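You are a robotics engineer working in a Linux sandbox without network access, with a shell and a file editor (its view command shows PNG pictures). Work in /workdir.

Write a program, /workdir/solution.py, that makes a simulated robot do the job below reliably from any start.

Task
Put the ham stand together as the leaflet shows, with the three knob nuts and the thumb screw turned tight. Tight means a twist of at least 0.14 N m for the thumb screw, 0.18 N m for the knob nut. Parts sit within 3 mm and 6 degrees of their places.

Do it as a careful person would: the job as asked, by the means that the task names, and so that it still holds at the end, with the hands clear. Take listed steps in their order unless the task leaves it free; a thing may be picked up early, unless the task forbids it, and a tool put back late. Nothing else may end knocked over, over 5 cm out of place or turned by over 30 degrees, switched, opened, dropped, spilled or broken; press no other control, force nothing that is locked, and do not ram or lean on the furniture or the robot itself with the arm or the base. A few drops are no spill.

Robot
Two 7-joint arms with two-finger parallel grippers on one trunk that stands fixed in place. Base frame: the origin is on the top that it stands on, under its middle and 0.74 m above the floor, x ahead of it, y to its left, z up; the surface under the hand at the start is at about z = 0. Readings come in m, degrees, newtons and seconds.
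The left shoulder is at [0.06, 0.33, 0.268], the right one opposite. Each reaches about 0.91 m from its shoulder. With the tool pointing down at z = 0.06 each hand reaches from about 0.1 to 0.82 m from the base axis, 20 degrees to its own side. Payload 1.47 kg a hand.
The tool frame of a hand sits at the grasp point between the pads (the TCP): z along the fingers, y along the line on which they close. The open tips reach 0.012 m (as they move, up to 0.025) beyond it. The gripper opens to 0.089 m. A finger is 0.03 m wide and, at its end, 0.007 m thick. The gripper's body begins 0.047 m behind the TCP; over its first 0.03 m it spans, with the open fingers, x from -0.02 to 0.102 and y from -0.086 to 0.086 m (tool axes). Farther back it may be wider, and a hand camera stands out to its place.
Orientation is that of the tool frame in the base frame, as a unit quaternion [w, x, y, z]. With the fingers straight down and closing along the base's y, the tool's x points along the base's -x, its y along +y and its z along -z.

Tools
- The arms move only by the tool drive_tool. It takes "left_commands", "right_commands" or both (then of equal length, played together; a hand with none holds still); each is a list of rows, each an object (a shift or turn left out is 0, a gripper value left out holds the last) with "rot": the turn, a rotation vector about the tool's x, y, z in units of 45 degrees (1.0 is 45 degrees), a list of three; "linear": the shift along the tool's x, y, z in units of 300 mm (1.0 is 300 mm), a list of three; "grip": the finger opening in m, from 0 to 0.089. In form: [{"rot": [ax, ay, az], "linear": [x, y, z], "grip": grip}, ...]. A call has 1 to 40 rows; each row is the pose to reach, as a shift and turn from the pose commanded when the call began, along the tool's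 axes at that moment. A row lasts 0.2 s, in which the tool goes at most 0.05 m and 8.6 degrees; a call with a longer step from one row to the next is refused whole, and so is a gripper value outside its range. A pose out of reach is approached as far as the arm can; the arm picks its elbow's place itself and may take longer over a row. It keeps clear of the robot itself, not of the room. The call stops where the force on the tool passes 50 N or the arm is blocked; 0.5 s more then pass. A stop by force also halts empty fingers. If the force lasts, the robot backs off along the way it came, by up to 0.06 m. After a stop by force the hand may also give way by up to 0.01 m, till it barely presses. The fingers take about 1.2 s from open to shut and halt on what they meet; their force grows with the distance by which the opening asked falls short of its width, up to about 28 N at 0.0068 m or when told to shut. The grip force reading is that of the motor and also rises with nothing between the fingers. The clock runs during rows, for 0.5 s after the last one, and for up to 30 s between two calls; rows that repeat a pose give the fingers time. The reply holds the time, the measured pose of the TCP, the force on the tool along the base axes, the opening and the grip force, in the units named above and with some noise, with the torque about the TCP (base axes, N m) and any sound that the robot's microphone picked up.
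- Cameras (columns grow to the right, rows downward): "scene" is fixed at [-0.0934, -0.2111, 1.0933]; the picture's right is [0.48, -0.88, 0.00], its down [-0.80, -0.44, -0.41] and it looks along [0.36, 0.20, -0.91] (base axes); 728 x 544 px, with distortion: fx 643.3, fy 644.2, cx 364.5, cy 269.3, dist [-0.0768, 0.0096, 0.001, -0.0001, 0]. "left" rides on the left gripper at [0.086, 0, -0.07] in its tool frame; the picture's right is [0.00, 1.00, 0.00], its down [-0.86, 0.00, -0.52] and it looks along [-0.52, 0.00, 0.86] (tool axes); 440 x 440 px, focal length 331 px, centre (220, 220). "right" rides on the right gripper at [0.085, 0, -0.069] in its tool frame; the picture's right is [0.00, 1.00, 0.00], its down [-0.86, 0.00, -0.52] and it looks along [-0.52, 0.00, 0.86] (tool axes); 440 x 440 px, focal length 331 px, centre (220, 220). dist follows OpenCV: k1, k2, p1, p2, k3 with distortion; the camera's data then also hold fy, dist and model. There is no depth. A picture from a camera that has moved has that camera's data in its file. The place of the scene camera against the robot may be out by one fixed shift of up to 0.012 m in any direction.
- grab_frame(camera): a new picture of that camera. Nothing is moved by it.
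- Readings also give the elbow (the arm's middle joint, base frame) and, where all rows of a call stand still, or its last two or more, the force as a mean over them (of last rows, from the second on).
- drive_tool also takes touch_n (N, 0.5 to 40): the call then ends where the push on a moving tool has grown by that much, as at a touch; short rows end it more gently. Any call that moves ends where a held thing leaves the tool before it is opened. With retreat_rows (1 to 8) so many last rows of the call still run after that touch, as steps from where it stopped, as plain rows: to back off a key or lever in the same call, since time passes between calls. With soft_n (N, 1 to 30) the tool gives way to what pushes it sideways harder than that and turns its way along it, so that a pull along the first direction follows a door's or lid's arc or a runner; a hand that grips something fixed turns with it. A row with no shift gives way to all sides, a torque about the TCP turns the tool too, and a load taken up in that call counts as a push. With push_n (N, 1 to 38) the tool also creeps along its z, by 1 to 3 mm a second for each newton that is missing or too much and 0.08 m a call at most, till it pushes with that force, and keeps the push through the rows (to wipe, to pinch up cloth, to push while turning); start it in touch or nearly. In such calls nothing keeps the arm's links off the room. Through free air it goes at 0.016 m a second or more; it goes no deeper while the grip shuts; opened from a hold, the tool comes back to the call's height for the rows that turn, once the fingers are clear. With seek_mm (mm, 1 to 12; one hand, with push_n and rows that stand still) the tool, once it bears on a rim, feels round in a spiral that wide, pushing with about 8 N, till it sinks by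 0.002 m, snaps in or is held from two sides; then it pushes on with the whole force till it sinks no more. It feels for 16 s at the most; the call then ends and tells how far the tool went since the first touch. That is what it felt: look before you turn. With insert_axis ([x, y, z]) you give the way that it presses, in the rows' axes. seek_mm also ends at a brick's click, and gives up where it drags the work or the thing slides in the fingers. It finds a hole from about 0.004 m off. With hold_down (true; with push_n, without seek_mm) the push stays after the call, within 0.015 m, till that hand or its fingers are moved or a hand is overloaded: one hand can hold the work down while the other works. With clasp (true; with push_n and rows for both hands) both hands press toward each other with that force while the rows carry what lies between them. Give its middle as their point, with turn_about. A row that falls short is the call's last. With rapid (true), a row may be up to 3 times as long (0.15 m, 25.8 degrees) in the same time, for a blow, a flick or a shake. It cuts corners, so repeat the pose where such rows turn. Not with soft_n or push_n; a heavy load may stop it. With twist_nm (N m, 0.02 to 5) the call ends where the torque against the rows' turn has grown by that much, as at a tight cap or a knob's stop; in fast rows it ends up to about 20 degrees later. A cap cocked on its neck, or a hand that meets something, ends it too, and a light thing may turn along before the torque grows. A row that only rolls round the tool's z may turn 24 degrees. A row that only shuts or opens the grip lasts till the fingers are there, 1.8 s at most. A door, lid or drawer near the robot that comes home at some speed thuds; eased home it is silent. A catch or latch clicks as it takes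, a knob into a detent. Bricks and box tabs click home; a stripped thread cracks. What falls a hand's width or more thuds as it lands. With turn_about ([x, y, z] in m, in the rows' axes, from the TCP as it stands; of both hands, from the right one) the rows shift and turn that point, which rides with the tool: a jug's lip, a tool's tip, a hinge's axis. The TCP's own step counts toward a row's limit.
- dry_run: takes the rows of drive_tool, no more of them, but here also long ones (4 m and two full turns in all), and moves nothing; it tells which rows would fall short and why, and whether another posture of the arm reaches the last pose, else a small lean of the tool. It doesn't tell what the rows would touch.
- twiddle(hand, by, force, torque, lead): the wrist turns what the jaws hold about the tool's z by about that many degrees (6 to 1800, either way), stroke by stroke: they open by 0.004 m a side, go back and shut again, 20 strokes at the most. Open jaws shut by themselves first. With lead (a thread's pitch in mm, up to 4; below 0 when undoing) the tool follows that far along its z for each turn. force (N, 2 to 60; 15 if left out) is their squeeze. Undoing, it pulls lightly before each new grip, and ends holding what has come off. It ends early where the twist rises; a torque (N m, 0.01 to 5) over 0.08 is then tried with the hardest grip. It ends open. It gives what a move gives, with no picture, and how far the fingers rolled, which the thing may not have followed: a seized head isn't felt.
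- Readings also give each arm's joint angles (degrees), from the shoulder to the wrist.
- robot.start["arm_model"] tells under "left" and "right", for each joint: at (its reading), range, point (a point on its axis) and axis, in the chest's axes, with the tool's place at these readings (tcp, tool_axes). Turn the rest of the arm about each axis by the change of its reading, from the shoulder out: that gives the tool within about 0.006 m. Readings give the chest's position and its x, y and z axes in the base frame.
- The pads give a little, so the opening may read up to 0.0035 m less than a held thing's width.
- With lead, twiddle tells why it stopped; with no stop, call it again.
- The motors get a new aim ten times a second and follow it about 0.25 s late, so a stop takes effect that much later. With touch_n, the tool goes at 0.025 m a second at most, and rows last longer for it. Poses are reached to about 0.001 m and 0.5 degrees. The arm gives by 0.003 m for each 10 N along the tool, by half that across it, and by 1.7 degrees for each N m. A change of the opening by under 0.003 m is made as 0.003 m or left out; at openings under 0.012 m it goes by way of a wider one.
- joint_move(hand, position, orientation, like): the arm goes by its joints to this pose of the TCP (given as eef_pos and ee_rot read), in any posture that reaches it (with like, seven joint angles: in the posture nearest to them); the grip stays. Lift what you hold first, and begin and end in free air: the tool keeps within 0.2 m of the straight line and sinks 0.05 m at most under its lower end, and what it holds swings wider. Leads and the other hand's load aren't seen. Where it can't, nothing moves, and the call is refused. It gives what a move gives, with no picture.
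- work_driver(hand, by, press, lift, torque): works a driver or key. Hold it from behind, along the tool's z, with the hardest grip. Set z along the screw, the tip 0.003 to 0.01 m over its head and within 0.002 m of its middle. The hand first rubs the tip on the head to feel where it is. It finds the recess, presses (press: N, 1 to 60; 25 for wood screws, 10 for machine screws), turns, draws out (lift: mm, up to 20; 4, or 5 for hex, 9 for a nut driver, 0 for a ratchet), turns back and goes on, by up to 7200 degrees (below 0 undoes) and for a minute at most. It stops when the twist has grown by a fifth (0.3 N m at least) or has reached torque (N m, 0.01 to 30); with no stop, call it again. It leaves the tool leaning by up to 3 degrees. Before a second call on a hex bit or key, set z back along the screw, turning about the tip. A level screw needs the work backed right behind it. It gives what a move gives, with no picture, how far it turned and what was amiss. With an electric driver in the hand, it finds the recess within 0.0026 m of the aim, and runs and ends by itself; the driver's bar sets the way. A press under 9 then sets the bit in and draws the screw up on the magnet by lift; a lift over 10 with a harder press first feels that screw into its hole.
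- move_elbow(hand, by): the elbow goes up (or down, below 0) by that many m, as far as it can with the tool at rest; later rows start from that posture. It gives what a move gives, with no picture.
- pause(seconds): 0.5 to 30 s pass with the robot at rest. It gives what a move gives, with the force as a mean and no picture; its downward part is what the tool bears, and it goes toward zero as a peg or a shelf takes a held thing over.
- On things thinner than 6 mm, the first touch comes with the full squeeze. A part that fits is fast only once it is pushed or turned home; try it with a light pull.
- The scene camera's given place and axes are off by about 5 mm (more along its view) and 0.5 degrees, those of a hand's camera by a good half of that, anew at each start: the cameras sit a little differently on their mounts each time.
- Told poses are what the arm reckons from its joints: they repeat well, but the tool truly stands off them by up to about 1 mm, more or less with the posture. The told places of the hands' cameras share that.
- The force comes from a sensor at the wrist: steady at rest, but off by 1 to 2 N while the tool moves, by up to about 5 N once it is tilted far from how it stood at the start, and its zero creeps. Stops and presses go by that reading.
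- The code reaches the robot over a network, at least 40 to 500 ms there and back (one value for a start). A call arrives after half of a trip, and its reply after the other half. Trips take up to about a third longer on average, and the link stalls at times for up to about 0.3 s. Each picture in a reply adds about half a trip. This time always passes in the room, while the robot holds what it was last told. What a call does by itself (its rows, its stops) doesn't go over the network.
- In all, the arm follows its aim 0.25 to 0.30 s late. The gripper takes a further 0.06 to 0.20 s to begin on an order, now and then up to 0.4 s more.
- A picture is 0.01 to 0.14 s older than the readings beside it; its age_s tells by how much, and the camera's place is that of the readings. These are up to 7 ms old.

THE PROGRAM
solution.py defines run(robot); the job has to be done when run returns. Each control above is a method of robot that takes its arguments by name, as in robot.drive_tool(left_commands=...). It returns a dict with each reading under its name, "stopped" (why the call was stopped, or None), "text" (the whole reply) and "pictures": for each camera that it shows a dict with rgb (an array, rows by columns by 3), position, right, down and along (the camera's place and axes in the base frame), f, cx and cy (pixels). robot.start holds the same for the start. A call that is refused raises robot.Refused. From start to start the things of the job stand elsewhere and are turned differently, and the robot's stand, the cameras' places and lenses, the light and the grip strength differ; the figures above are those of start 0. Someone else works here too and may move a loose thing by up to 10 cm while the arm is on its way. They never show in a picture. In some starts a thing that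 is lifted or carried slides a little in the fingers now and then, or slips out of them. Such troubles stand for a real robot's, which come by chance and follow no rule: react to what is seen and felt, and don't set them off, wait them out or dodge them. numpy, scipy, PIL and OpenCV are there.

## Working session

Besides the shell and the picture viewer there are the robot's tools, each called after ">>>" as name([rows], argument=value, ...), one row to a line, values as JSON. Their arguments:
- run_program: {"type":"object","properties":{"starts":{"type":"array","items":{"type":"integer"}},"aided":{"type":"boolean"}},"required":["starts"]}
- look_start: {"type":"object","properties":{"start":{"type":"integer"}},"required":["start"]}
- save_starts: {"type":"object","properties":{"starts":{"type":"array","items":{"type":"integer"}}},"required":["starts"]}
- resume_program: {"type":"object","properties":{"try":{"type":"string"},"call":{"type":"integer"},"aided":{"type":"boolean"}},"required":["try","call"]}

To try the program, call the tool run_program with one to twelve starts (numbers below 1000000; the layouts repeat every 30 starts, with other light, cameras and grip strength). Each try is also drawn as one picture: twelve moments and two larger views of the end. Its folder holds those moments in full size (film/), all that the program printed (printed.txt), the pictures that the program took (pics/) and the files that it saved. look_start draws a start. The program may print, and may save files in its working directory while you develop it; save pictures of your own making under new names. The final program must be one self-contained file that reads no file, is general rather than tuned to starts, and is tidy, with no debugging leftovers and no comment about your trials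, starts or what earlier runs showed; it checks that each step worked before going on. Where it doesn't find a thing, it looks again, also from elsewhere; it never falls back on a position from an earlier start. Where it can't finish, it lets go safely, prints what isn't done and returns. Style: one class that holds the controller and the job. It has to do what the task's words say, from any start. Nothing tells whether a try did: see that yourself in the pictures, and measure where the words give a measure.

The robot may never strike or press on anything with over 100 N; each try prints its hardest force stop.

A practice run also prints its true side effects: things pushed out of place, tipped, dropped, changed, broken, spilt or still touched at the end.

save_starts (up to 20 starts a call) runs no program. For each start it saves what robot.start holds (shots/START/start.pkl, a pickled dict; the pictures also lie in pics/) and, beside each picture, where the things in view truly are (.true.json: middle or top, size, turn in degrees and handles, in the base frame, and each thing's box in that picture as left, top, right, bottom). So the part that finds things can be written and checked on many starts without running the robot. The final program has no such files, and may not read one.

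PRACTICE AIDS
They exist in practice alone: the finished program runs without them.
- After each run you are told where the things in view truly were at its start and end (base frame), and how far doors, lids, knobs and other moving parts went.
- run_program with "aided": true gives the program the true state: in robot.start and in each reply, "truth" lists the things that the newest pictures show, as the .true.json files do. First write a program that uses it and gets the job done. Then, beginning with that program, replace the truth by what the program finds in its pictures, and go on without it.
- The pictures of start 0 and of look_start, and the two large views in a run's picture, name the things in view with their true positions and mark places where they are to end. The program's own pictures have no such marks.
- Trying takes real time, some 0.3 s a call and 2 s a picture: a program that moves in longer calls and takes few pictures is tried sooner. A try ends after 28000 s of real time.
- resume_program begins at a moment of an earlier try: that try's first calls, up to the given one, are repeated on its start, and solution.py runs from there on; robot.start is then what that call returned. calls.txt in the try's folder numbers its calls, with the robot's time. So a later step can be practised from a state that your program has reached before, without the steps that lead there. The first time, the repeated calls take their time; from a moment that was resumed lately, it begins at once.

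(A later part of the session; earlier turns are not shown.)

```bash
cd /workdir && wc -l src/* dev/* && cat src/e_job.py
```

```text
    84 src/a_geometry.py
   199 src/b_shapes.py
   366 src/c_vision.py
   198 src/d_arms.py
   686 src/e_job.py
    86 dev/base.py
     8 dev/build.sh
    30 dev/c1.py
    12 dev/c2.py
    21 dev/c3.py
     9 dev/c4.py
    13 dev/c5.py
    25 dev/c6.py
    31 dev/cal.py
     9 dev/cn.py
    42 dev/data.py
    79 dev/debug.py
    18 dev/e1.py
    37 dev/e2.py
    33 dev/e3.py
    20 dev/e4.py
    17 dev/e5.py
    30 dev/e6.py
    25 dev/e7.py
     9 dev/ed.py
    61 dev/fake.py
    29 dev/fv.py
    11 dev/k1.py
    23 dev/kin.py
    38 dev/m1.py
    54 dev/m2.py
    10 dev/m3.py
    16 dev/map.py
    90 dev/meas.py
    22 dev/ov.py
     9 dev/p1.py
     7 dev/p2.py
    12 dev/p3.py
    12 dev/r1.py
    17 dev/sheet.py
    12 dev/sm.py
    21 dev/t1.py
    25 dev/t2.py
    13 dev/t3.py
    15 dev/t4.py
    26 dev/t5.py
     7 dev/v1.py
    35 dev/v2.py
    10 dev/v3.py
    27 dev/v4.py
    41 dev/v5.py
     6 dev/v6.py
    14 dev/v7.py
  2750 total
# ---------------------------------------------------------------------------------------- the job

def leaflet_step(name, kind, on, seat, entry, twist=0.0):
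    """The part sits at seat in the frame of what it is on, entry below where the two first meet."""
    return Record(name=name, kind=kind, on=on, seat=shift(*np.array(seat) * MM), entry=entry * MM, twist=twist)


STEPS = (leaflet_step("column", "column", "board", (-135, 0, 26), 17),
         leaflet_step("first knob nut", "nut", "board", (*STUDS[0], 31), 12, 0.28),
         leaflet_step("second knob nut", "nut", "board", (*STUDS[1], 31), 12, 0.28),
         leaflet_step("cradle block", "block", "board", (90, 0, 26), 32),
         leaflet_step("third knob nut", "nut", "board", (*STUDS[2], 46), 12, 0.28),
         leaflet_step("swivel cradle", "cradle", "cradle block", (45, 0, 1), 19),
         leaflet_step("square arm", "arm", "column", (0, 0, 5), 80),
         leaflet_step("hoop", "hoop", "square arm", (0, 0, 99), 26),
         leaflet_step("thumb screw", "screw", "hoop", (0, 0, 95), 19, 0.23),
         leaflet_step("drip dish", "dish", "board", (-45, 0, 18), 8))
RACK = {"arm": shift(-0.05, 0, 0.004) @ turn(z=90), "hoop": shift(0.035, 0, 0.006) @ turn(z=90)}
SEARCH_ORDER = ("column", "hoop", "block", "dish", "cradle", "arm", "screw", "nut")
OUTLOOKS = ((0.42, (-60, -25, 10, 45)), (0.32, (-80, -40, 0, 40, 80)), (0.5, (-45, -10, 25, 60)))  # reach, bearings
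PITCH = 1.25 * MM
NOTCH = 7.5  # degrees between the poses of a turning stroke
HOVER = 0.08  # how far back from a grip the hand first looks at the part
LIFT = 0.05
TRIES = 12


def destination(poses, rise, stroke=0):
    """Poses that would all do for a part, with the room wanted above them and for turning it on to the next ones."""
    return Record(poses=np.array(poses), rise=rise, stroke=stroke)


class HamStand:
    """Finds the parts and mounts them in the leaflet's order. One hand works while the other is parked."""

    def __init__(self, robot):
        self.robot, self.state = robot, robot.start
        chest = np.array(self.state["chest position"])
        self.arms = {hand: arm_from(self.state["arm_model"][hand], chest) for hand in HANDS}
        self.cameras = {hand: Record(mount=inverse(self.tool(hand)) @ picture_pose(self.state["pictures"][hand]), error=EYE)
                        for hand in HANDS}
        self.own = [thing_at("pole", EYE)] + [thing_at("mount", shift(*arm.shoulder[:2])) for arm in self.arms.values()]
        self.aside = {hand: shift(*arm.shoulder[:2]) @ turn(z=80 * np.sign(arm.shoulder[1])) for hand, arm in self.arms.items()}
        self.fixtures, self.loose, self.mounted = [], [], {}
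        self.hand, self.held, self.outline = "right", None, None
        self.balked, self.margin = [], 0.002

    # ------------------------------------------------------------------------------ what is where

    def things(self, *but):
        """Everything but what the hand holds."""
        everything = [*self.own, *self.fixtures, *self.mounted.values(), *self.loose]
        return [thing for thing in everything if all(thing is not one for one in (self.held, *but))]

    def parked(self, hand):
        """The other arm, as it stands while this hand works."""
        return [thing_at("limb", pose) for other, pose in self.aside.items() if other != hand]

    def parts(self, kind):
        return [part for part in self.loose if part.kind == kind]

    def note(self, thing, pose):
        """Notes a thing's new pose; what is mounted goes along with the board."""
        change = pose @ inverse(thing.pose)
        for one in self.mounted.values() if thing.kind == "board" else [thing]:
            one.pose = change @ one.pose

    def seat(self, step):
        return self.mounted[step.on].pose @ step.seat

    def seats(self, step):
        """The poses in which the step's part sits right, in the tightening sense."""
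        turns = 24 if step.twist else SHAPES[step.kind].turns
        poses = [self.seat(step) @ turn(z=-360 * k / turns) for k in range(turns)]
        return destination(poses, step.entry + LIFT, 2 if step.twist else 0)

    def assume(self, step, height=0.0):
        """Notes a step's part as being so far over its seat; a knob keeps its turn."""
        part, seat = self.mounted[step.name], self.seat(step)
        part.pose = seat @ shift(z=height) @ turn(z=heading(inverse(seat) @ part.pose) if step.twist else 0)

    # ------------------------------------------------------------------------------------- moving

    def tool(self, hand=None):
        hand = hand or self.hand
        w, x, y, z = self.state[hand + "_ee_rot"]
        return frame(Rotation.from_quat([x, y, z, w]).as_matrix().T, self.state[hand + "_eef_pos"])

    def reading(self, name):
        return np.array(self.state[f"{self.hand}_{name}"])

    def call(self, control, **arguments):
        """Runs one of the robot's controls, and keeps track of what the hand holds."""
        try:
            self.state = getattr(self.robot, control)(**arguments)
        except self.robot.Refused as refusal:
            raise RuntimeError(f"the robot refused a move: {refusal}") from None
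        if self.held:
            self.note(self.held, self.tool() @ inverse(self.held.grip.pose))
            if self.reading("width") < self.held.grip.width - 0.007:
                part, self.held = self.held, None
                part.lost = True
                raise RuntimeError(f"the {part.kind} slipped out of the fingers")

    def drive(self, poses, openings=(), **options):
        """Leads the working hand through these poses, a row each. Tells why it stopped early, if it did."""
        base, waiting = self.tool(), list(itertools.zip_longest(poses, openings))
        while waiting:
            rows = []
            for pose, opening in itertools.takewhile(lambda row: apart(base, row[0])[1] < 172, waiting[:40]):
                change = inverse(base) @ pose
                rows.append({"rot": (rotation_vector(change) / 45).tolist(), "linear": (change[:3, 3] / 0.3).tolist()})
                if opening is not None:
                    rows[-1]["grip"] = float(opening)
            self.call("drive_tool", **{self.hand + "_commands": rows}, **options)
            if self.state["stopped"]:
                return self.state["stopped"]
            base, waiting = waiting[len(rows) - 1][0], waiting[len(rows):]
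        return None

    def go(self, poses, opening=None):
        """Moves through free air. A hand that doesn't arrive goes back a little on its way."""
        way = [self.tool(), *poses]
        stopped = self.drive([*poses, poses[-1]], [opening])
        gaps = [np.dot(apart(self.tool(), pose), (1, 0.002)) for pose in way]
        if stopped or gaps[-1] > 0.008:
            self.balked.append((self.hand, poses[-1]))
            back = way[np.argmin(gaps)::-1][:4]
            self.drive(line(self.tool(), back[0]) + back[1:])
            raise RuntimeError(f"the {self.hand} hand fell short of a pose: {stopped or 'out of reach'}")

    def move(self, pose, stride=0.03):
        self.go(line(self.tool(), pose, stride))

    def feel(self, pose, force, stride=0.005):
        """Goes slowly and straight to a pose. Tells whether it touched something on the way."""
        return bool(self.drive(line(self.tool(), pose, stride) + [pose], touch_n=force))

    def fingers(self, opening):
        self.drive([self.tool()], [opening])

    def balls(self, opening=None):
        """The balls that cover the working hand and what it holds."""
        width = round(float(self.reading("width")), 3)
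        balls = np.vstack([hand_balls(one, one) for one in {width, opening or width}])
        if self.held:
            edges = self.held.shape.edges[:, :3]
            points = moved(inverse(self.held.grip.pose), edges[::max(1, len(edges) // 60)])
            balls = np.vstack([balls, np.c_[points, np.full(len(points), 0.003)]])
        return balls

    def repose(self, pose):
        """Goes by the joints to a pose, into the elbow-up posture that all planning takes for granted."""
        x, y, z, w = Rotation.from_matrix(pose[:3, :3]).as_quat().tolist()
        self.call("joint_move", hand=self.hand, position=pose[:3, 3].tolist(), orientation=[w, x, y, z],
                  like=postures(self.arms[self.hand], pose[None])[0][0].tolist())

    def travel(self, goal, opening=None):
        """Goes to a pose round all that is in the way, and raises the elbow again if it has strayed."""
        arm, things = self.arms[self.hand], self.things() + self.parked(self.hand)
        rows = route(arm, self.tool(), goal, self.balls(opening), things)
        if not rows:
            self.balked.append((self.hand, goal))
            raise RuntimeError(f"there is no free way for the {self.hand} hand")
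        self.go(rows, opening)
        change = np.linspace(self.reading("joint angles"), postures(arm, goal[None])[0][0], 7)
        if abs(change[0, 2]) > 25 and clearance(arm, change, self.balls(), things).min() > 0.012:
            self.repose(goal)

    def outlook(self, reach, bearing):
        """The pose from which the hand sees the table round its shoulder; a bearing above 0 is outward."""
        shoulder = self.arms[self.hand].shoulder
        eye = shift(*shoulder[:2], 0.55) @ turn(z=bearing * np.sign(shoulder[1])) @ shift(reach)
        return eye @ turn(z=180) @ turn(y=23) @ DOWN @ shift(*-self.cameras[self.hand].mount[:3, 3])

    def park(self):
        self.travel(self.aside[self.hand] @ shift(0.55, 0, 0.35) @ turn(z=180) @ DOWN)

    def take_turn(self, hand):
        if hand != self.hand:
            self.park()
            self.hand = hand

    def unfold(self):
        """Leaves the right arm parked, and the left one over the table."""
        self.repose(self.outlook(0.42, 45))
        self.take_turn("left")
        self.repose(self.outlook(0.42, -25))

    # ------------------------------------------------------------------------------------ looking

    def look(self):
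        picture = self.robot.grab_frame(camera=self.hand)["pictures"][self.hand]
        view = new_view(picture, self.cameras[self.hand], self.reading("eef_pos"), float(self.reading("width")))
        if self.held:
            view.riders.append(thing_at(self.held.kind, view.tool @ inverse(self.held.grip.pose)))
        return view

    def survey(self):
        """Finds everything on the table anew, and looks again from elsewhere while something is missing."""
        views = []
        for reach, bearings in OUTLOOKS:
            for hand in sorted(HANDS, key=lambda one: one != self.hand):
                order = bearings if hand == self.hand else bearings[::-1]
                self.take_turn(hand)
                for bearing in order:
                    self.travel(self.outlook(reach, bearing), WIDEST)
                    views.append(self.look())
            if self.take_stock(views):
                return
        if "board" not in self.mounted or self.mounted["board"].lost:
            raise RuntimeError("the board is not to be seen")

    def take_stock(self, views):
        """Lists what these views show. Tells whether nothing is missing."""
        by_camera = [[view for view in views if view.camera is camera] for camera in self.cameras.values()]
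        uncalibrated = [own for own in by_camera if own[0].camera.error is EYE]
        for own in by_camera:
            own[0].camera.table = table_light(own)
        self.outline = table_outline(table_map(views))
        self.fixtures, self.loose = [], []
        found = searched("board", views, self.own, self.outline)
        if not found:
            return False
        board = self.mounted.setdefault("board", found)
        self.note(board, found.pose)
        for kind in ("leaflet", "tray", "rack"):
            self.fixtures += filter(None, [searched(kind, views, self.things(), self.outline)])
        for own in uncalibrated:
            calibrate(own, [board, *self.fixtures])
        wanted = [step.kind for step in STEPS if step.name not in self.mounted]
        self.loose = [part for part in self.racked(views) if part.kind in wanted]
        for kind in SEARCH_ORDER:
            for _ in range(wanted.count(kind) - len(self.parts(kind))):
                self.loose += filter(None, [searched(kind, views, self.things(), self.outline)])
        for own in uncalibrated:
            calibrate(own, [board, *self.fixtures, *self.loose])
        for thing in [board, *self.fixtures, *self.loose]:
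            fit = fitted(thing, views, self.things(), spread(3, 3, 1, 0.3, 0.3, 2))
            self.note(thing, settled(fit, self.things(thing), 0.003 if thing.kind in GRIPS else 1.0))
            thing.lost = False
        return len(self.loose) == len(wanted) and len(self.fixtures) == 3

    def racked(self, views):
        """The parts that stand in the rack, whichever way round it is."""
        ways = [[]]
        for rack, flip in itertools.product([thing for thing in self.fixtures if thing.kind == "rack"], (0, 180)):
            guesses = [thing_at(kind, rack.pose @ turn(z=flip) @ slot, sunk=0.03) for kind, slot in RACK.items()]
            fits = [fitted(guess, views, self.things(), spread(3, 3, 1, 0.5, 0.5, 2)) for guess in guesses]
            ways.append([fit for fit in fits if fit.support > 0.6])
        return max(ways, key=lambda fits: sum(fit.support for fit in fits))

    def sighted(self, thing, views, unsure, wider, pivot=None):
        """The thing's pose in these views if they show it about where it should be, else None.

        A pose farther off, within wider, is believed only if it fits clearly better.
        """
        near, far = (fitted(thing, views, self.things(), one, pivot) for one in (unsure, wider))
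        fit = far if far.support > max(near.support + 0.06, 0.6) else near
        return fit.pose if fit.support > 0.5 and fit.length > 40 else None

    def resight(self, thing, views, unsure, wider):
        pose = self.sighted(thing, views, unsure, wider)
< truncated lines 319-441 >
...** 2
            costs += 0.1 * np.linalg.norm(spots - point, axis=1)
        chosen = []
        while np.isfinite(costs.min()) and len(chosen) < 5:
            chosen.append(spots[costs.argmin()])
            costs[np.linalg.norm(spots - chosen[-1], axis=1) < 0.08] = np.inf
        return chosen

    def detour(self, part, step):
        """A plan that sets the part down on the table where it can be gripped better."""
        spots, second_best = self.free_spots(part, self.seat(step)[:3, 3]), None
        for rest in sorted(part.shape.rests, key=lambda one: -one[2, 2]) if spots else ():
            turns = part.shape.turns if abs(rest[2, 2]) < 0.99 else 1
            poses = [shift(*spot) @ turn(z=yaw) @ rest @ turn(z=360 * k / turns)
                     for spot in spots for yaw in range(0, 360, 30) for k in range(turns)]
            for plan in self.plans(part, destination(poses, LIFT))[:12:3]:
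                if self.plans(part, self.seats(step), plan.pose):
                    return plan
                second_best = second_best or plan
        if not second_best:
            self.margin -= 0.002
            raise RuntimeError(f"no hand can move the {part.kind}")
        return second_best

    def arc(self, step, seat, things):
        """The hand and the upright poses, in the tightening sense, with which the knob at this seat is best turned."""
        grip = GRIPS[step.kind][0]
        lowest = shift(*moved(seat, grip.point)) @ DOWN @ shift(z=0.005 - finger_reach(grip.width))
        poses = np.array([swung(lowest, seat[:3, 3], -yaw) for yaw in np.arange(0, 360, NOTCH)])
        arcs = []
        for hand in HANDS:
            costs = self.access(hand, poses, hand_balls(grip.width, grip.width + 0.012), things, rise=LIFT)
            start, length = longest_run(np.where(costs < 1.2, costs, np.inf), 22)
            arcs.append((min(length, 13) + 4 * (hand == self.hand and length > 8), hand, np.roll(poses, -start, 0)[:length]))
        return max(arcs, key=lambda arc: arc[0])[1:]

    def workable(self, pose, stroke):
        """Whether, with the board at this pose, each knob that is left could be turned in strokes of so many degrees."""
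        stand = {"board": thing_at("board", pose)}
        around = [thing for thing in self.things(*self.mounted.values()) if thing.kind != "column"]
        for step in STEPS:
            seat = stand[step.on].pose @ step.seat
            if step.twist and step.name not in self.mounted:
                if NOTCH * (len(self.arc(step, seat, [*around, *stand.values()])[1]) - 1) < stroke:
                    return False
            stand[step.name] = thing_at(step.kind, seat)
        return True

    def better_place(self):
        """A plan for the shortest free slide of the board that brings all knobs within easy reach."""
        board = self.mounted["board"]
        rim, around = board.shape.edges[:, :3], self.things(*self.mounted.values())
        slides = itertools.product(range(-90, 91, 10), range(-90, 91, 10), range(-25, 26, 5))
        for x, y, yaw in sorted(slides, key=lambda one: math.hypot(*one[:2], 2 * one[2]) + 99 * (math.hypot(*one[:2]) > 43)):
            pose = board.pose @ shift(x * MM, y * MM) @ turn(z=yaw)
            swept = np.vstack([moved(one, rim) for one in between(board.pose, pose, 3)[1:]])
            if all(depth_outside(thing.shape.planes, moved(inverse(thing.pose), swept)).min() > 0.008 for thing in around):
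                plans = self.workable(pose, 60) and self.plans(board, destination([pose], 0.0))
                if plans:
                    return plans[0]
        return None

    # ----------------------------------------------------------------------------------- handling

    def grasp(self, part, plan):
        """Closes the fingers on the part, looking at it from farther off and from close by on the way."""
        self.take_turn(plan.hand)
        grip, planned = plan.grip, part.pose @ plan.grip.pose
        self.travel(planned @ shift(z=-HOVER), opening_for(grip.width))
        for unsure in (2.0, 1.0):
            self.resight(part, [self.look()], spread(unsure, unsure, 0.15, 0.1, 0.1, 1.5 * unsure), spread(5, 5, 3, 5, 5, 8))
            if apart(planned, part.pose @ grip.pose)[0] > 0.008:
                raise RuntimeError(f"the {part.kind} lies otherwise than was planned for")
            self.move(part.pose @ grip.pose @ shift(z=-0.035))
        if not self.feel(part.pose @ grip.pose, 6):
            self.fingers(max(0.0, grip.width - 0.011))
            if -0.005 < self.reading("width") - grip.width < 0.004:
                part.grip, part.home, self.held = squared_up(grip, inverse(part.pose) @ self.tool()), part.pose, part
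                return
            self.fingers(opening_for(grip.width))
        part.lost = True
        self.move(planned @ shift(z=-HOVER))
        raise RuntimeError(f"the fingers did not get hold of the {part.kind}")

    def pick(self, part, plan):
        """Grips the part and lifts it; out of a socket by feel."""
        self.grasp(part, plan)
        clear = shift(z=part.sunk + LIFT) @ self.tool()
        if part.sunk and self.feel(shift(z=part.sunk) @ self.tool(), 12):
            part.lost = True
            self.release()
            raise RuntimeError(f"the {part.kind} is stuck")
        self.move(clear, 0.015)

    def release(self):
        """Opens the fingers a little and draws the hand back."""
        part, self.held = self.held, None
        self.fingers(min(part.grip.width + 0.012, WIDEST))
        self.move(self.tool() @ shift(z=-HOVER), 0.02)

    def put_down(self, pose):
        """Sets the held part down on the table."""
        self.travel(shift(z=LIFT) @ pose @ self.held.grip.pose)
        self.sight_held(self.look())
        target = pose @ self.held.grip.pose
        self.move(shift(z=0.006) @ target)
        self.feel(shift(z=-0.006) @ target, 2.5, 0.001)
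        self.held.sunk = 0.0
        self.release()

    def put_back(self):
        """Lowers the held part by touch to where it came from, and lets go. It has to be found anew."""
        part = self.held
        self.travel(shift(z=part.sunk + LIFT) @ part.home @ part.grip.pose)
        self.feel(shift(z=-0.003) @ part.home @ part.grip.pose, 3)
        part.lost = True
        self.release()

    def make_room(self):
        """Slides the board, by its long stud and its pin, if a knob would be out of easy reach."""
        board = self.mounted["board"]
        plan = not self.workable(board.pose, 45) and self.better_place()
        if plan:
            self.grasp(board, plan)
            self.drive(line(self.tool(), plan.pose @ board.grip.pose, 0.005, 1.5), touch_n=25)
            self.release()
            self.resight(board, [self.look()], spread(2, 2, 0.2, 0.03, 0.03, 2), spread(5, 5, 0.2, 0.03, 0.03, 6))

    def above(self, step):
        """How far the held part is above its seat."""
        return (inverse(self.seat(step)) @ self.held.pose)[2, 3]

    def set_in(self, step, way):
        """Brings the held part over its seat, lines it up by eye, and lowers it by touch."""
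        def target(height):
            return shift(z=height) @ self.seats(step).poses[way] @ self.held.grip.pose

        views = []
        for height, lead in ((step.entry + LIFT, self.travel), (step.entry + 0.008, self.move)):
            lead(target(height))
            views.append(self.look())
            self.sight_held(views[-1])
            self.sight_seat(step, views)
        self.move(target(step.entry + 0.003))
        for height, stride in ((step.entry - 0.005, 0.0012), (0.004, 0.005), (-0.004, 0.0012)):
            if height < self.above(step) and self.feel(target(height), 4 if step.twist else 6, stride):
                break
        enough = step.entry - 0.002 if step.twist else 0.0015
        for _ in range(2):
            if self.above(step) > enough:
                self.drive([self.tool()] * 3, push_n=10, seek_mm=4, insert_axis=(-self.tool()[2, :3]).tolist())
        if self.above(step) > enough:
            self.move(shift(z=step.entry + 0.02 - self.above(step)) @ self.tool())
            raise RuntimeError(f"the {step.name} did not go in")
        if step.twist:
            self.drive([swung(self.tool(), self.held.pose[:3, 3], -yaw) for yaw in range(5, 31, 5)], push_n=3)

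    def misfit(self, step):
        """How far a mounted part is off its seat: the distance and the angle."""
        off = inverse(self.seat(step)) @ self.mounted[step.name].pose
        return np.linalg.norm(off[:3, 3]), math.degrees(math.acos(min(1.0, off[2, 2]))) if step.twist else apart(EYE, off)[1]

    # ------------------------------------------------------------------------------------ turning

    def twist(self):
        """The torque with which the hand at rest tightens."""
        self.call("pause", seconds=0.5)
        return -self.reading("torque")[2]

    def strokes(self, arc, width):
        """Turns the knob on by some quick strokes. Tells whether its twist rose."""
        marks = [*arc[:-1:3], arc[-1]]
        poses = marks + marks[::-1]
        openings = [width - 0.011] * len(marks) + [width + 0.008] * len(marks)
        count = 40 // len(poses)
        return bool(self.drive(poses * count, openings * count, twist_nm=0.1)), count

    def tighten(self, step, arc, width):
        """Turns the knob on slowly for one stroke, or till it is tight. Tells the twist that was reached."""
        self.fingers(width + 0.008)
        self.move(arc[0])
        idle, reached = self.twist(), 0.0
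        self.fingers(width - 0.011)
        for _ in range(6):
            rows = line(self.tool(), arc[-1], swing=2)
            stopped = self.drive(rows[:40], twist_nm=max(0.04, step.twist + 0.02 - reached))
            reached = self.twist() - idle
            if reached >= step.twist or not stopped:
                break
        return reached

    def screw_down(self, step):
        """Runs the knob down its thread stroke by stroke, then turns it tight."""
        knob, width = self.mounted[step.name], GRIPS[step.kind][0].width
        hand, arc = self.arc(step, self.seat(step), self.things(knob))
        if len(arc) < 4:
            self.margin -= 0.002
            raise RuntimeError(f"no hand has room to turn the {step.name}")
        self.take_turn(hand)
        self.travel(shift(z=LIFT) @ arc[0], width + 0.012)
        before = self.seat(step)
        self.sight_seat(step, [self.look()])
        arc = shift(*(self.seat(step) - before)[:3, 3]) @ arc
        height = max(0.0, (knob.pose - self.seat(step))[2, 3])
        self.move(shift(z=height + 0.022) @ arc[0])
        reached, spare = 0.0, height + 0.006
        if not self.feel(shift(z=height) @ arc[0], 6):
            while reached < step.twist and spare > 0:
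                lowered = shift(z=max(0.0, min(height, spare - 0.008))) @ arc
                rose, count = self.strokes(lowered, width)
                spare -= PITCH * count * NOTCH * (len(arc) - 1) / 360
                reached = self.tighten(step, lowered, width) if rose else 0.0
                if reached < step.twist and rose:
                    self.fingers(width + 0.008)
                    self.move(lowered[0])
        self.fingers(width + 0.012)
        self.move(shift(z=LIFT) @ self.tool(), 0.02)
        self.assume(step)
        if reached < step.twist:
            raise RuntimeError(f"the {step.name} does not get tight")

    # -------------------------------------------------------------------------------------- steps

    def fetch(self, step):
        """Brings a part into this step's seat, or else to where it can be gripped better."""
        if not self.parts(step.kind):
            self.survey()
        seat = self.seat(step)[:3, 3]
        parts = [self.held] if self.held else sorted(self.parts(step.kind), key=lambda one: math.dist(one.pose[:3, 3], seat))
        if not parts:
            raise RuntimeError(f"no {step.kind} is to be seen")
        direct = [(plan, part) for part in parts for plan in self.plans(part, self.seats(step))[:1]]
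        plan, part = min(direct, key=lambda pair: pair[0].cost) if direct else (self.detour(parts[0], step), parts[0])
        if not self.held:
            self.pick(part, plan)
        if not direct:
            self.put_down(plan.pose)
            return
        self.set_in(step, plan.way)
        self.loose = [other for other in self.loose if other is not part]
        self.mounted[step.name] = part
        self.assume(step, self.above(step) if step.twist else 0.0)
        self.release()

    def check(self, step, seated):
        """Makes sure by eye that the part is at its seat, or on its way there. One that isn't counts as loose again."""
        part, views = self.mounted[step.name], [self.look()]
        if step.twist:
            turned = [thing_at(part.kind, part.pose @ turn(z=yaw)) for yaw in range(0, 60, 12)]
            part.pose = max(turned, key=lambda one: fitted(one, views, self.things(part), spread(0.5, 0.5, 1, 0.3, 0.3, 4)).support).pose
        pose = self.sighted(part, views, spread(0.7, 0.7, 1, 0.7, 0.7, 3), spread(3, 3, 5, 5, 5, 6))
        part.pose, part.lost = part.pose if pose is None else pose, pose is None
        distance, angle = self.misfit(step)
        if part.lost or distance > (0.0025 if seated else step.entry + 0.002) or angle > 5:
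            part.sunk = step.entry
            self.loose.append(self.mounted.pop(step.name))
            raise RuntimeError(f"the {step.name} does not sit right")

    def advance(self, step):
        """One go at a step, from however things stand. Tells whether the step is done."""
        if "board" not in self.mounted:
            self.survey()
        while lost := [thing for thing in self.things() if thing.lost]:
            self.find(lost[0])
        if not self.held and "cradle block" not in self.mounted:
            self.make_room()
        if step.name not in self.mounted:
            self.fetch(step)
            if step.name not in self.mounted:
                return False
            self.check(step, not step.twist)
        if step.twist:
            self.screw_down(step)
            self.check(step, True)
        return True

    def mount(self, step):
        self.balked, self.margin = [], 0.002
        for _ in range(TRIES):
            try:
                if self.advance(step):
                    return True
            except RuntimeError as trouble:
                print(f"{step.name}: {trouble}")
        return False

    def work(self):
        left = STEPS
        try:
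            self.unfold()
            left = list(itertools.dropwhile(self.mount, STEPS))
            if self.held:
                self.put_back()
            self.park()
        except RuntimeError as trouble:
            print(trouble)
        print("Not done: " + ", ".join(step.name for step in left) if left else "The ham stand is put together.")


def run(robot):
    HamStand(robot).work()
```

```bash
cd /workdir && cat src/a_geometry.py src/d_arms.py
```

```text
"""Puts the ham stand together as its leaflet shows.

The hand cameras find each part by its outline and its edges. A part is picked with a grip that
also fits at its place (by way of the table if there is none), set in by touch and checked by eye.
Poses are 4 x 4 matrices in the base frame, in metres; shapes are written in millimetres.
"""
import functools
import itertools
import math
from types import SimpleNamespace as Record

import cv2
import numpy as np
from scipy import fft
from scipy.spatial import ConvexHull
from scipy.spatial.transform import Rotation

MM = 0.001
HANDS = ("left", "right")
EYE = np.eye(4)


# ------------------------------------------------------------------------------------------ poses

def shift(x=0.0, y=0.0, z=0.0):
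    pose = np.eye(4)
    pose[:3, 3] = x, y, z
    return pose


def turn(x=0.0, y=0.0, z=0.0):
    """The pose of a rotation vector in degrees."""
    pose = np.eye(4)
    pose[:3, :3] = cv2.Rodrigues(np.radians([x, y, z]))[0]
    return pose


def frame(axes, origin):
    """The pose with these three axes, made exactly square."""
    left, _, right = np.linalg.svd(np.transpose(axes))
    pose = shift(*origin)
    pose[:3, :3] = left @ right
    return pose


def inverse(pose):
    return np.linalg.inv(pose)


def moved(pose, points):
    return points @ pose[:3, :3].T + pose[:3, 3]


def rotation_vector(pose):
    """A pose's rotation vector in degrees."""
    return Rotation.from_matrix(pose[:3, :3]).as_rotvec(degrees=True)


def apart(one, other):
    """The distance and the angle between two poses."""
    step = inverse(one) @ other
    return np.linalg.norm(step[:3, 3]), np.linalg.norm(rotation_vector(step))


def heading(pose):
    return math.degrees(math.atan2(pose[1, 0], pose[0, 0]))


def swung(pose, point, degrees):
    """The pose turned about the upright line through a point."""
    return shift(*point) @ turn(z=degrees) @ shift(*-point) @ pose


def between(one, other, count):
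    """Poses that lead in a straight line to the other pose, without the first."""
    step = inverse(one) @ other
    spin = rotation_vector(step)
    return [one @ shift(*step[:3, 3] * k / count) @ turn(*spin * k / count) for k in range(1, count + 1)]


def unit(vectors):
    return vectors / np.maximum(np.linalg.norm(vectors, axis=-1, keepdims=True), 1e-12)


# --------------------------------------------------------------------------------- arms and grips

WIDEST = 0.089
DOWN = turn(y=180)


def arm_from(model, chest):
    axes, points = unit(np.array(model["axis"])), np.array(model["point"]) + chest
    twists = np.zeros((7, 4, 4))
    twists[:, :3, :3], twists[:, :3, 3] = np.cross(np.eye(3), axes[:, None]), np.cross(points, axes)
    return Record(at=np.array(model["at"]), limits=np.array(model["range"]), axes=axes, points=points, twists=twists,
                  home=frame(model["tool_axes"], np.array(model["tcp"]) + chest), shoulder=points[0],
                  span=np.linalg.norm(points[3] - points[1]) + np.linalg.norm(points[5] - points[3]))


def forward(arm, joints):
    """For rows of joint angles: the tool's poses, and a point on each joint's axis with its direction."""
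    angles = np.radians(joints - arm.at).T[..., None, None]
    steps = EYE + np.sin(angles) * arm.twists[:, None] + (1 - np.cos(angles)) * (arm.twists @ arm.twists)[:, None]
    chain = np.stack(list(itertools.accumulate(steps, np.matmul)), 1)
    return (chain[:, -1] @ arm.home, (chain[..., :3, :3] @ arm.points[..., None])[..., 0] + chain[..., :3, 3],
            (chain[..., :3, :3] @ arm.axes[..., None])[..., 0])


def postures(arm, poses):
    """Elbow-up joint angles for these tool poses, and how much strain each means (infinite: out of reach)."""
    wrists = poses[:, :3, 3] - 0.25 * poses[:, :3, 2] - arm.shoulder
    joints = np.tile([0.0, -20, 0, 100, 0, 80, 0], (len(poses), 1))
    joints[:, 0] = np.degrees(np.arctan2(wrists[:, 1], wrists[:, 0])) * arm.axes[0, 2]
    roll = inverse(forward(arm, joints)[0]) @ poses
    sense = arm.axes[6] @ arm.home[:3, 2]
    joints[:, 6] = sense * np.degrees(np.arctan2(roll[:, 1, 0] - roll[:, 0, 1], roll[:, 0, 0] + roll[:, 1, 1]))
    free = [0, 1, 3, 4, 5, 6]
    for _ in range(14):
        tools, points, axes = forward(arm, joints)
        error = np.hstack([poses[:, :3, 3] - tools[:, :3, 3], 0.15 * np.cross(tools[:, :3, :3], poses[:, :3, :3], axis=1).sum(2)])
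        slopes = np.dstack([np.cross(axes, tools[:, None, :3, 3] - points), 0.3 * axes])[:, free]
        step = np.linalg.solve(slopes @ slopes.transpose(0, 2, 1) + 1e-4 * np.eye(6), slopes @ error[..., None])[..., 0]
        joints[:, free] += np.degrees(step * np.minimum(1, 0.4 / (np.abs(step).max(1, keepdims=True) + 1e-9)))
    joints[:, 6] = (joints[:, 6] + 180) % 360 - 180
    slack = np.minimum(joints - arm.limits[:, 0], arm.limits[:, 1] - joints) - (15, 5, 0, 2, 15, 8, 15)
    stretch = arm.span - 0.006 - np.linalg.norm(points[:, 5] - arm.shoulder, axis=1)
    strain = np.exp(-np.abs(slack.min(1)) / 10) + np.exp(-np.abs(stretch) / 0.02) + (joints[:, 4] / 90) ** 2
    fine = (np.linalg.norm(error, axis=1) < 5e-4) & (slack.min(1) > 0) & (stretch > 0) & (joints[:, 5] > 10)
    return joints, np.where(fine, strain, np.inf)


@functools.lru_cache(maxsize=64)
def hand_balls(width, opening):
    """Balls (middle and radius, in the tool frame) that cover a hand which works between these two openings."""
    inner, tip = opening / 2 / MM, finger_reach(width) / MM
    elbow_y, elbow_z = np.array(knuckle(opening)) / MM
    side = [(x, inner + 3.8, tip - z, 3.8) for x in (-11.5, -4, 4, 11.5) for z in (3.8, 11)]
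    side += [(x, inner + 7, tip - z, 7) for x in (-9, 0, 9) for z in (18, 28, 38)]
    side += [(x, y, z, 11) for x in (-6, 6) for y, z in ((inner + 14, tip - 48), (inner + 21, tip - 60), (elbow_y, elbow_z))]
    side += [(0, (elbow_y + 35) / 2, (elbow_z - 90) / 2, 17), (0, 27, -71, 25), (0, 22, -100, 31), (0, 10, -132, 40)]
    middle = [(0, 0, -71, 25), (0, 0, -165, 50), (0, 0, -205, 50), (0, 0, -250, 52), (-42, 0, -91, 21), (-42, 0, -110, 21),
              (92, 0, -81, 21), (71, 0, -98, 11), (54, 0, -113, 11)]
    return np.vstack([side, np.array(side) * (1, -1, 1, 1), middle]) * MM


def box_distance(thing, points):
    """How far these points are from the box round a thing."""
    local = moved(inverse(thing.pose), points)
    return np.linalg.norm(local - np.clip(local, thing.shape.corners.min(0), thing.shape.corners.max(0)), axis=-1)


def clearance(arm, joints, balls, things):
    """For each posture, the least room between the arm, with these balls on its tool, and the things or the table."""
    tools, points, _ = forward(arm, joints)
    forearm = points[:, None, 3] + np.linspace(0, 1, 7)[:, None] * (points[:, 5] - points[:, 3])[:, None]
    centres = np.concatenate([balls[:, :3] @ tools[:, :3, :3].transpose(0, 2, 1) + tools[:, None, :3, 3], forearm], 1)
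    radii = np.broadcast_to(np.r_[balls[:, 3], 0.07, 0.075, 0.075, 0.07, 0.06, 0.055, 0.055], centres.shape[:2])
    room = np.minimum(centres[..., 2] - radii + 0.004, 0.04)
    for thing in things:
        boxed = box_distance(thing, centres) - radii
        near = boxed < room
        closer = depth_outside(thing.shape.planes, moved(inverse(thing.pose), centres[near])).min(1) - radii[near]
        room[near] = np.minimum(room[near], np.maximum(boxed[near], closer))
    return room.min(1)


def effort(arm, poses, balls, things, margin):
    """For each tool pose, what speaks against it: the arm's strain and a lack of room (infinite: it can't be)."""
    joints, costs = postures(arm, poses)
    reached = np.isfinite(costs)
    if reached.any():
        room = clearance(arm, joints[reached], balls, things)
        costs[reached] += np.where(room > margin, 2 * np.exp(-room.clip(margin) / 0.006), np.inf)
    return costs


def hold(point, across, width, depth, dislike=0.0):
    """The grips that close across a point of a part, from every side; the fingertips go past it by depth."""
    point, width, across = np.array(point) * MM, width * MM, unit(np.array(across, float))
    down = unit(across * across[2] - (0, 0, 1))
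    middle = frame([np.cross(across, down), across, down], point)
    return [Record(pose=middle @ turn(y=pitch) @ turn(z=roll) @ shift(z=depth * MM - finger_reach(width)), point=point,
                   width=width, dislike=dislike) for pitch in range(0, 360, 15) for roll in (0, 180)]


def knob_holds(height, width):
    return [grip for across in circle(2, sides=24)[:12] for depth, dislike in ((5, 0.0), (0, 0.5))
            for grip in hold((0, 0, height), (*across, 0), width, depth, dislike)]


X, Y = (1, 0, 0), (0, 1, 0)
GRIPS = {
    "board": hold((60, 0, 35), X, 48, 5),
    "column": hold((0, 0, 70), X, 30, 13) + hold((0, 0, 70), Y, 30, 13) + hold((0, 0, 70), Y, 30, 4, 0.5),
    "block": [grip for x in (-25, 0, 35) for depth in (6, 0) for grip in hold((x, 0, 11), Y, 50, depth, 0.5 * (depth == 0) + abs(x + 25) / 200)],
    "cradle": hold((0, 0, 28), X, 44, 6) + hold((0, 0, 28), X, 44, 0, 0.5)
    + [grip for x in (-13, 13) for side in (-1, 1) for grip in hold((x, side * 44.5, 56.2), (0, -side * 0.675, 0.738), 4, 9, 1.5)],
    "arm": [grip for across in (X, Y) for depth in (14, 3) for grip in hold((0, 0, 111), across, 22, depth, 0.5 * (depth < 14))],
    "hoop": hold((0, 0, 108), X, 22, 10) + hold((0, 0, 69.5), Y, 78, 4, 1.0),
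    "dish": hold((0, 0, 18), X, 55.6, 6) + [grip for side in (-1, 1) for grip in hold((side * 26.7, 0, 18), X, 2.3, 6, 0.3)
                                            + hold((0, side * 53.7, 18), Y, 2.3, 6, 0.6)],
    "nut": knob_holds(12, 31),
    "screw": knob_holds(31, 32),
}


def opening_for(width):
    return min(width + 0.016, WIDEST)


@functools.lru_cache(maxsize=None)
def grips_of(kind):
    """The grips of a kind that the open hand can slide onto."""
    def free(grip):
        balls = np.vstack([hand_balls(grip.width, opening_for(grip.width)) - (0, 0, back, 0) for back in (0, 0.015, 0.03, 0.05)])
        return (depth_outside(SHAPES[kind].planes, moved(grip.pose, balls[:, :3])).min(1) > balls[:, 3] + MM).all()
    return [grip for grip in GRIPS[kind] if free(grip)]


def squared_up(grip, tool):
    """The grip that results when the fingers close on a part from this tool pose, given in the part's frame."""
    across = grip.pose[:3, 1]
    pose = shift(*grip.point) @ turn(*np.degrees(np.cross(tool[:3, 1], across))) @ shift(*-grip.point) @ tool
    return Record(**{**vars(grip), "pose": shift(*across * (across @ (grip.point - pose[:3, 3]))) @ pose})


def longest_run(costs, most):
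    """The start and length of the longest stretch of finite costs round a circle, and the cheapest of those."""
    twice = np.r_[costs, costs]
    for length in range(most, 0, -1):
        sums = [twice[start:start + length].mean() for start in range(len(costs))]
        if np.isfinite(min(sums)):
            return int(np.argmin(sums)), length
    return 0, 0


def lean(poses):
    """How far these tool poses are from pointing straight down, in degrees."""
    return np.degrees(np.arccos(np.clip(-poses[..., 2, 2], -1, 1)))


def line(start, end, stride=0.045, swing=8.0):
    """Rows that lead straight from one pose to another."""
    distance, angle = apart(start, end)
    return between(start, end, max(1, math.ceil(distance / stride), math.ceil(angle / swing)))


def sweep(arm, start, end):
    """Rows that lead from one posture to another by the joints."""
    fine = forward(arm, np.linspace(start, end, 21))[0]
    longest = max(max(distance / 0.044, angle / 7.8) for distance, angle in map(apart, fine, fine[1:]))
    return list(forward(arm, np.linspace(start, end, math.ceil(20 * longest + 1e-6) + 1)[1:])[0])


def raised(arm, pose, height):
    """The pose lifted to a height, and drawn in or out as far as the arm needs; None if it can't get there."""
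    rise, inward = height - pose[2, 3], unit(np.r_[arm.shoulder[:2] - pose[:2, 3], 0])
    if rise < MM:
        return pose
    choices = np.array([shift(*inward * pull * rise + (0, 0, rise)) @ pose for pull in (0, 0.3, 0.6, 1, -0.5)])
    return next(iter(choices[np.isfinite(postures(arm, choices)[1])]), None)


def route(arm, start, goal, balls, things):
    """The rows of the best way between two poses: straight up, over by the joints, and straight down."""
    best, least = [], np.inf
    for height in sorted({0.0, start[2, 3], goal[2, 3], *np.arange(0.12, 0.56, 0.04)}):
        first, last = raised(arm, start, height), raised(arm, goal, height)
        if first is None or last is None:
            continue
        poses = [start, *line(start, first), *sweep(arm, *postures(arm, np.array([first, last]))[0]), *line(last, goal)]
        rows = [row for before, row in zip(poses, poses[1:]) if not np.allclose(row, before, atol=1e-4)] or [goal]
        if len(rows) > least:
            break
        fine = np.array([start, *[pose for pair in zip([start, *rows], rows) for pose in between(*pair, 2)]])
        room = clearance(arm, postures(arm, fine)[0], balls, things)
        gone = np.r_[0, np.cumsum(np.linalg.norm(np.diff(fine[:, :3, 3], axis=0), axis=1))]
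        wanted = np.minimum(0.025, np.minimum(room[0] + 0.15 * gone, room[-1] + 0.15 * (gone[-1] - gone)) - 0.002)
        cost = len(rows) + 3000 * max(0.0, (wanted - room).max())
        if cost < least and (room > np.minimum(wanted, 0.008) - 0.002).all():
            best, least = rows, cost
    return best
```

```bash
cd /workdir && sed -n 225,360p src/e_job.py
```

```text
        board = self.mounted.setdefault("board", found)
        self.note(board, found.pose)
        for kind in ("leaflet", "tray", "rack"):
            self.fixtures += filter(None, [searched(kind, views, self.things(), self.outline)])
        for own in uncalibrated:
            calibrate(own, [board, *self.fixtures])
        wanted = [step.kind for step in STEPS if step.name not in self.mounted]
        self.loose = [part for part in self.racked(views) if part.kind in wanted]
        for kind in SEARCH_ORDER:
            for _ in range(wanted.count(kind) - len(self.parts(kind))):
                self.loose += filter(None, [searched(kind, views, self.things(), self.outline)])
        for own in uncalibrated:
            calibrate(own, [board, *self.fixtures, *self.loose])
        for thing in [board, *self.fixtures, *self.loose]:
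            fit = fitted(thing, views, self.things(), spread(3, 3, 1, 0.3, 0.3, 2))
            self.note(thing, settled(fit, self.things(thing), 0.003 if thing.kind in GRIPS else 1.0))
            thing.lost = False
        return len(self.loose) == len(wanted) and len(self.fixtures) == 3

    def racked(self, views):
        """The parts that stand in the rack, whichever way round it is."""
        ways = [[]]
        for rack, flip in itertools.product([thing for thing in self.fixtures if thing.kind == "rack"], (0, 180)):
            guesses = [thing_at(kind, rack.pose @ turn(z=flip) @ slot, sunk=0.03) for kind, slot in RACK.items()]
            fits = [fitted(guess, views, self.things(), spread(3, 3, 1, 0.5, 0.5, 2)) for guess in guesses]
            ways.append([fit for fit in fits if fit.support > 0.6])
        return max(ways, key=lambda fits: sum(fit.support for fit in fits))

    def sighted(self, thing, views, unsure, wider, pivot=None):
        """The thing's pose in these views if they show it about where it should be, else None.

        A pose farther off, within wider, is believed only if it fits clearly better.
        """
        near, far = (fitted(thing, views, self.things(), one, pivot) for one in (unsure, wider))
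        fit = far if far.support > max(near.support + 0.06, 0.6) else near
        return fit.pose if fit.support > 0.5 and fit.length > 40 else None

    def resight(self, thing, views, unsure, wider):
        pose = self.sighted(thing, views, unsure, wider)
        if pose is None:
            thing.lost = True
            raise RuntimeError(f"the {thing.kind} is not where it was")
        self.note(thing, pose)

    def sight_held(self, view):
        """Notes how the held part sits in the fingers. One that isn't seen there is put back where it came from."""
        part, rider = self.held, view.riders[1]
        pivot = view.tool @ shift(*moved(inverse(part.grip.pose), part.grip.point))
        pose = self.sighted(rider, [view], spread(0.7, 0.3, 0.4, 0.3, 0.5, 0.4), spread(4, 0.5, 4, 0.7, 7, 0.7), pivot)
        if pose is None:
            self.put_back()
            raise RuntimeError(f"the {part.kind} is not seen in the fingers")
        rider.pose, part.grip.pose = pose, inverse(pose) @ view.tool
        part.pose = self.tool() @ inverse(part.grip.pose)

    def sight_seat(self, step, views):
        """Notes where the board is, and the part that takes this step's one."""
        board, bearer = self.mounted["board"], self.mounted[step.on]
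        self.resight(board, views, spread(1.5, 1.5, 0.2, 0.03, 0.03, 0.5), spread(8, 8, 0.2, 0.03, 0.03, 3))
        if bearer is not board:
            pose = self.sighted(bearer, views, spread(0.7, 0.7, 0.2, 0.5, 0.5, 2), spread(1.5, 1.5, 0.5, 1.5, 1.5, 5))
            bearer.pose = bearer.pose if pose is None else pose

    def vantage(self, point, height, views=()):
        """A view down on a point from about this height, and from another side than these views; None if there is none."""
        poses = np.array([shift(*point) @ turn(z=yaw) @ DOWN @ shift(slant * height - 0.086, 0, 0.07 - height)
                          for yaw in range(0, 360, 20) for slant in (0.45, 0.8)])
        dislike = [3 * hidden(point[None] + (0, 0, 0.03), eye, self.things())[0]
                   + sum(4 * math.exp(-np.linalg.norm(eye - view.told[:3, 3]) / 0.08) for view in views)
                   for eye in (poses @ self.cameras[self.hand].mount)[:, :3, 3]]
        costs = {hand: self.access(hand, poses, self.balls(), self.things()) + dislike + (hand != self.hand)
                 for hand in ([self.hand] if self.held else HANDS)}
        hand = min(costs, key=lambda one: costs[one].min())
        if not np.isfinite(costs[hand].min()):
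            return None
        self.take_turn(hand)
        self.travel(poses[costs[hand].argmin()], None if self.held else WIDEST)
        return self.look()

    def find(self, thing):
        """Finds a thing that isn't where it was: from above that place, else by a new survey."""
        spot, views = moved(thing.pose, thing.shape.middle) * (1, 1, 0), []
        along = list(self.mounted.values()) if thing.kind == "board" else [thing]
        for _ in range(3):
            views += filter(None, [self.vantage(spot, 0.35 + thing.shape.radius / 2, views)])
            found = len(views) > 1 and searched(thing.kind, views, self.things(*along), self.outline)
            if found:
                self.note(thing, found.pose)
                thing.lost, thing.sunk = False, 0.0
                return
        if self.held:
            self.put_back()
        self.survey()

    # ----------------------------------------------------------------------------------- planning

    def access(self, hand, poses, balls, things, back=0.0, rise=0.0):
        """What it costs a hand to work at each pose, with room to back off along the tool and to rise."""
        costs, things = np.zeros(len(poses)), things + self.parked(hand)
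        for pose in [pose for one, pose in self.balked if one == hand]:
            alike = np.einsum("nij,ij->n", poses[:, :3, :3], pose[:3, :3]) > 2.8
            costs[alike & (np.linalg.norm(poses[:, :2, 3] - pose[:2, 3], axis=1) < 0.06)] += 4
        stops = [poses, *[shift(z=up) @ poses for up in np.arange(rise, 0.005, -0.02)],
                 *[poses @ shift(z=-behind) for behind in np.arange(back, 0.005, -0.03)]]
        worst = np.zeros(len(poses))
        for tools in stops:
            live = np.isfinite(worst)
            if live.any():
                worst[live] = np.maximum(worst[live], effort(self.arms[hand], tools[live], balls, things, self.margin))
        return costs + worst

    def handling(self, hand, part, place, grips, most_lean):
        """The cost of each grip on the part at each pose of a place, and the wrist's roll there."""
        tools = place.poses[:, None] @ np.array([grip.pose for grip in grips])
        widths = np.broadcast_to([grip.width for grip in grips], tools.shape[:2])
        costs, rolls = np.where(lean(tools) < most_lean, lean(tools) / 30, np.inf), np.zeros(tools.shape[:2])
        for width in np.unique(widths[np.isfinite(costs)]):
            some, balls = np.isfinite(costs) & (widths == width), hand_balls(width, opening_for(width))
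            costs[some] += self.access(hand, tools[some], balls, self.things(part), HOVER, place.rise)
            rolls[some] = postures(self.arms[hand], tools[some])[0][:, 6]
        return np.max([np.roll(costs, -k, 0) for k in range(place.stroke + 1)], 0), rolls

    def takings(self, hand, part, pose, place, most_lean):
        """The best grips with which a hand can take the part at a pose for this place, with their costs and rolls."""
        grips = [grip for grip in grips_of(part.kind) if abs((pose @ grip.pose)[2, 1]) < 0.35
                 and max(lean(pose @ grip.pose), lean(place.poses @ grip.pose).min()) < most_lean]
        if not grips:
            return []
        costs, rolls = self.handling(hand, part, destination([pose], part.sunk + LIFT), grips, most_lean)
        costs = costs[0] + [grip.dislike + 4 * abs((pose @ grip.pose)[2, 1]) for grip in grips]
        costs += np.abs(rolls[0] - self.state[hand + "_joint angles"][6]) / 800 + 0.2 * (hand != self.hand)
        order = np.argsort(costs + [lean(place.poses @ grip.pose).min() / 30 for grip in grips])
        return [(grips[k], costs[k], rolls[0, k]) for k in order[:max(6, 600 // len(place.poses))] if np.isfinite(costs[k])]

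    def plans(self, part, place, pose=None):
        """The ways to bring the part to a place with one grip, the best first: from a pose, or from where it is."""
```

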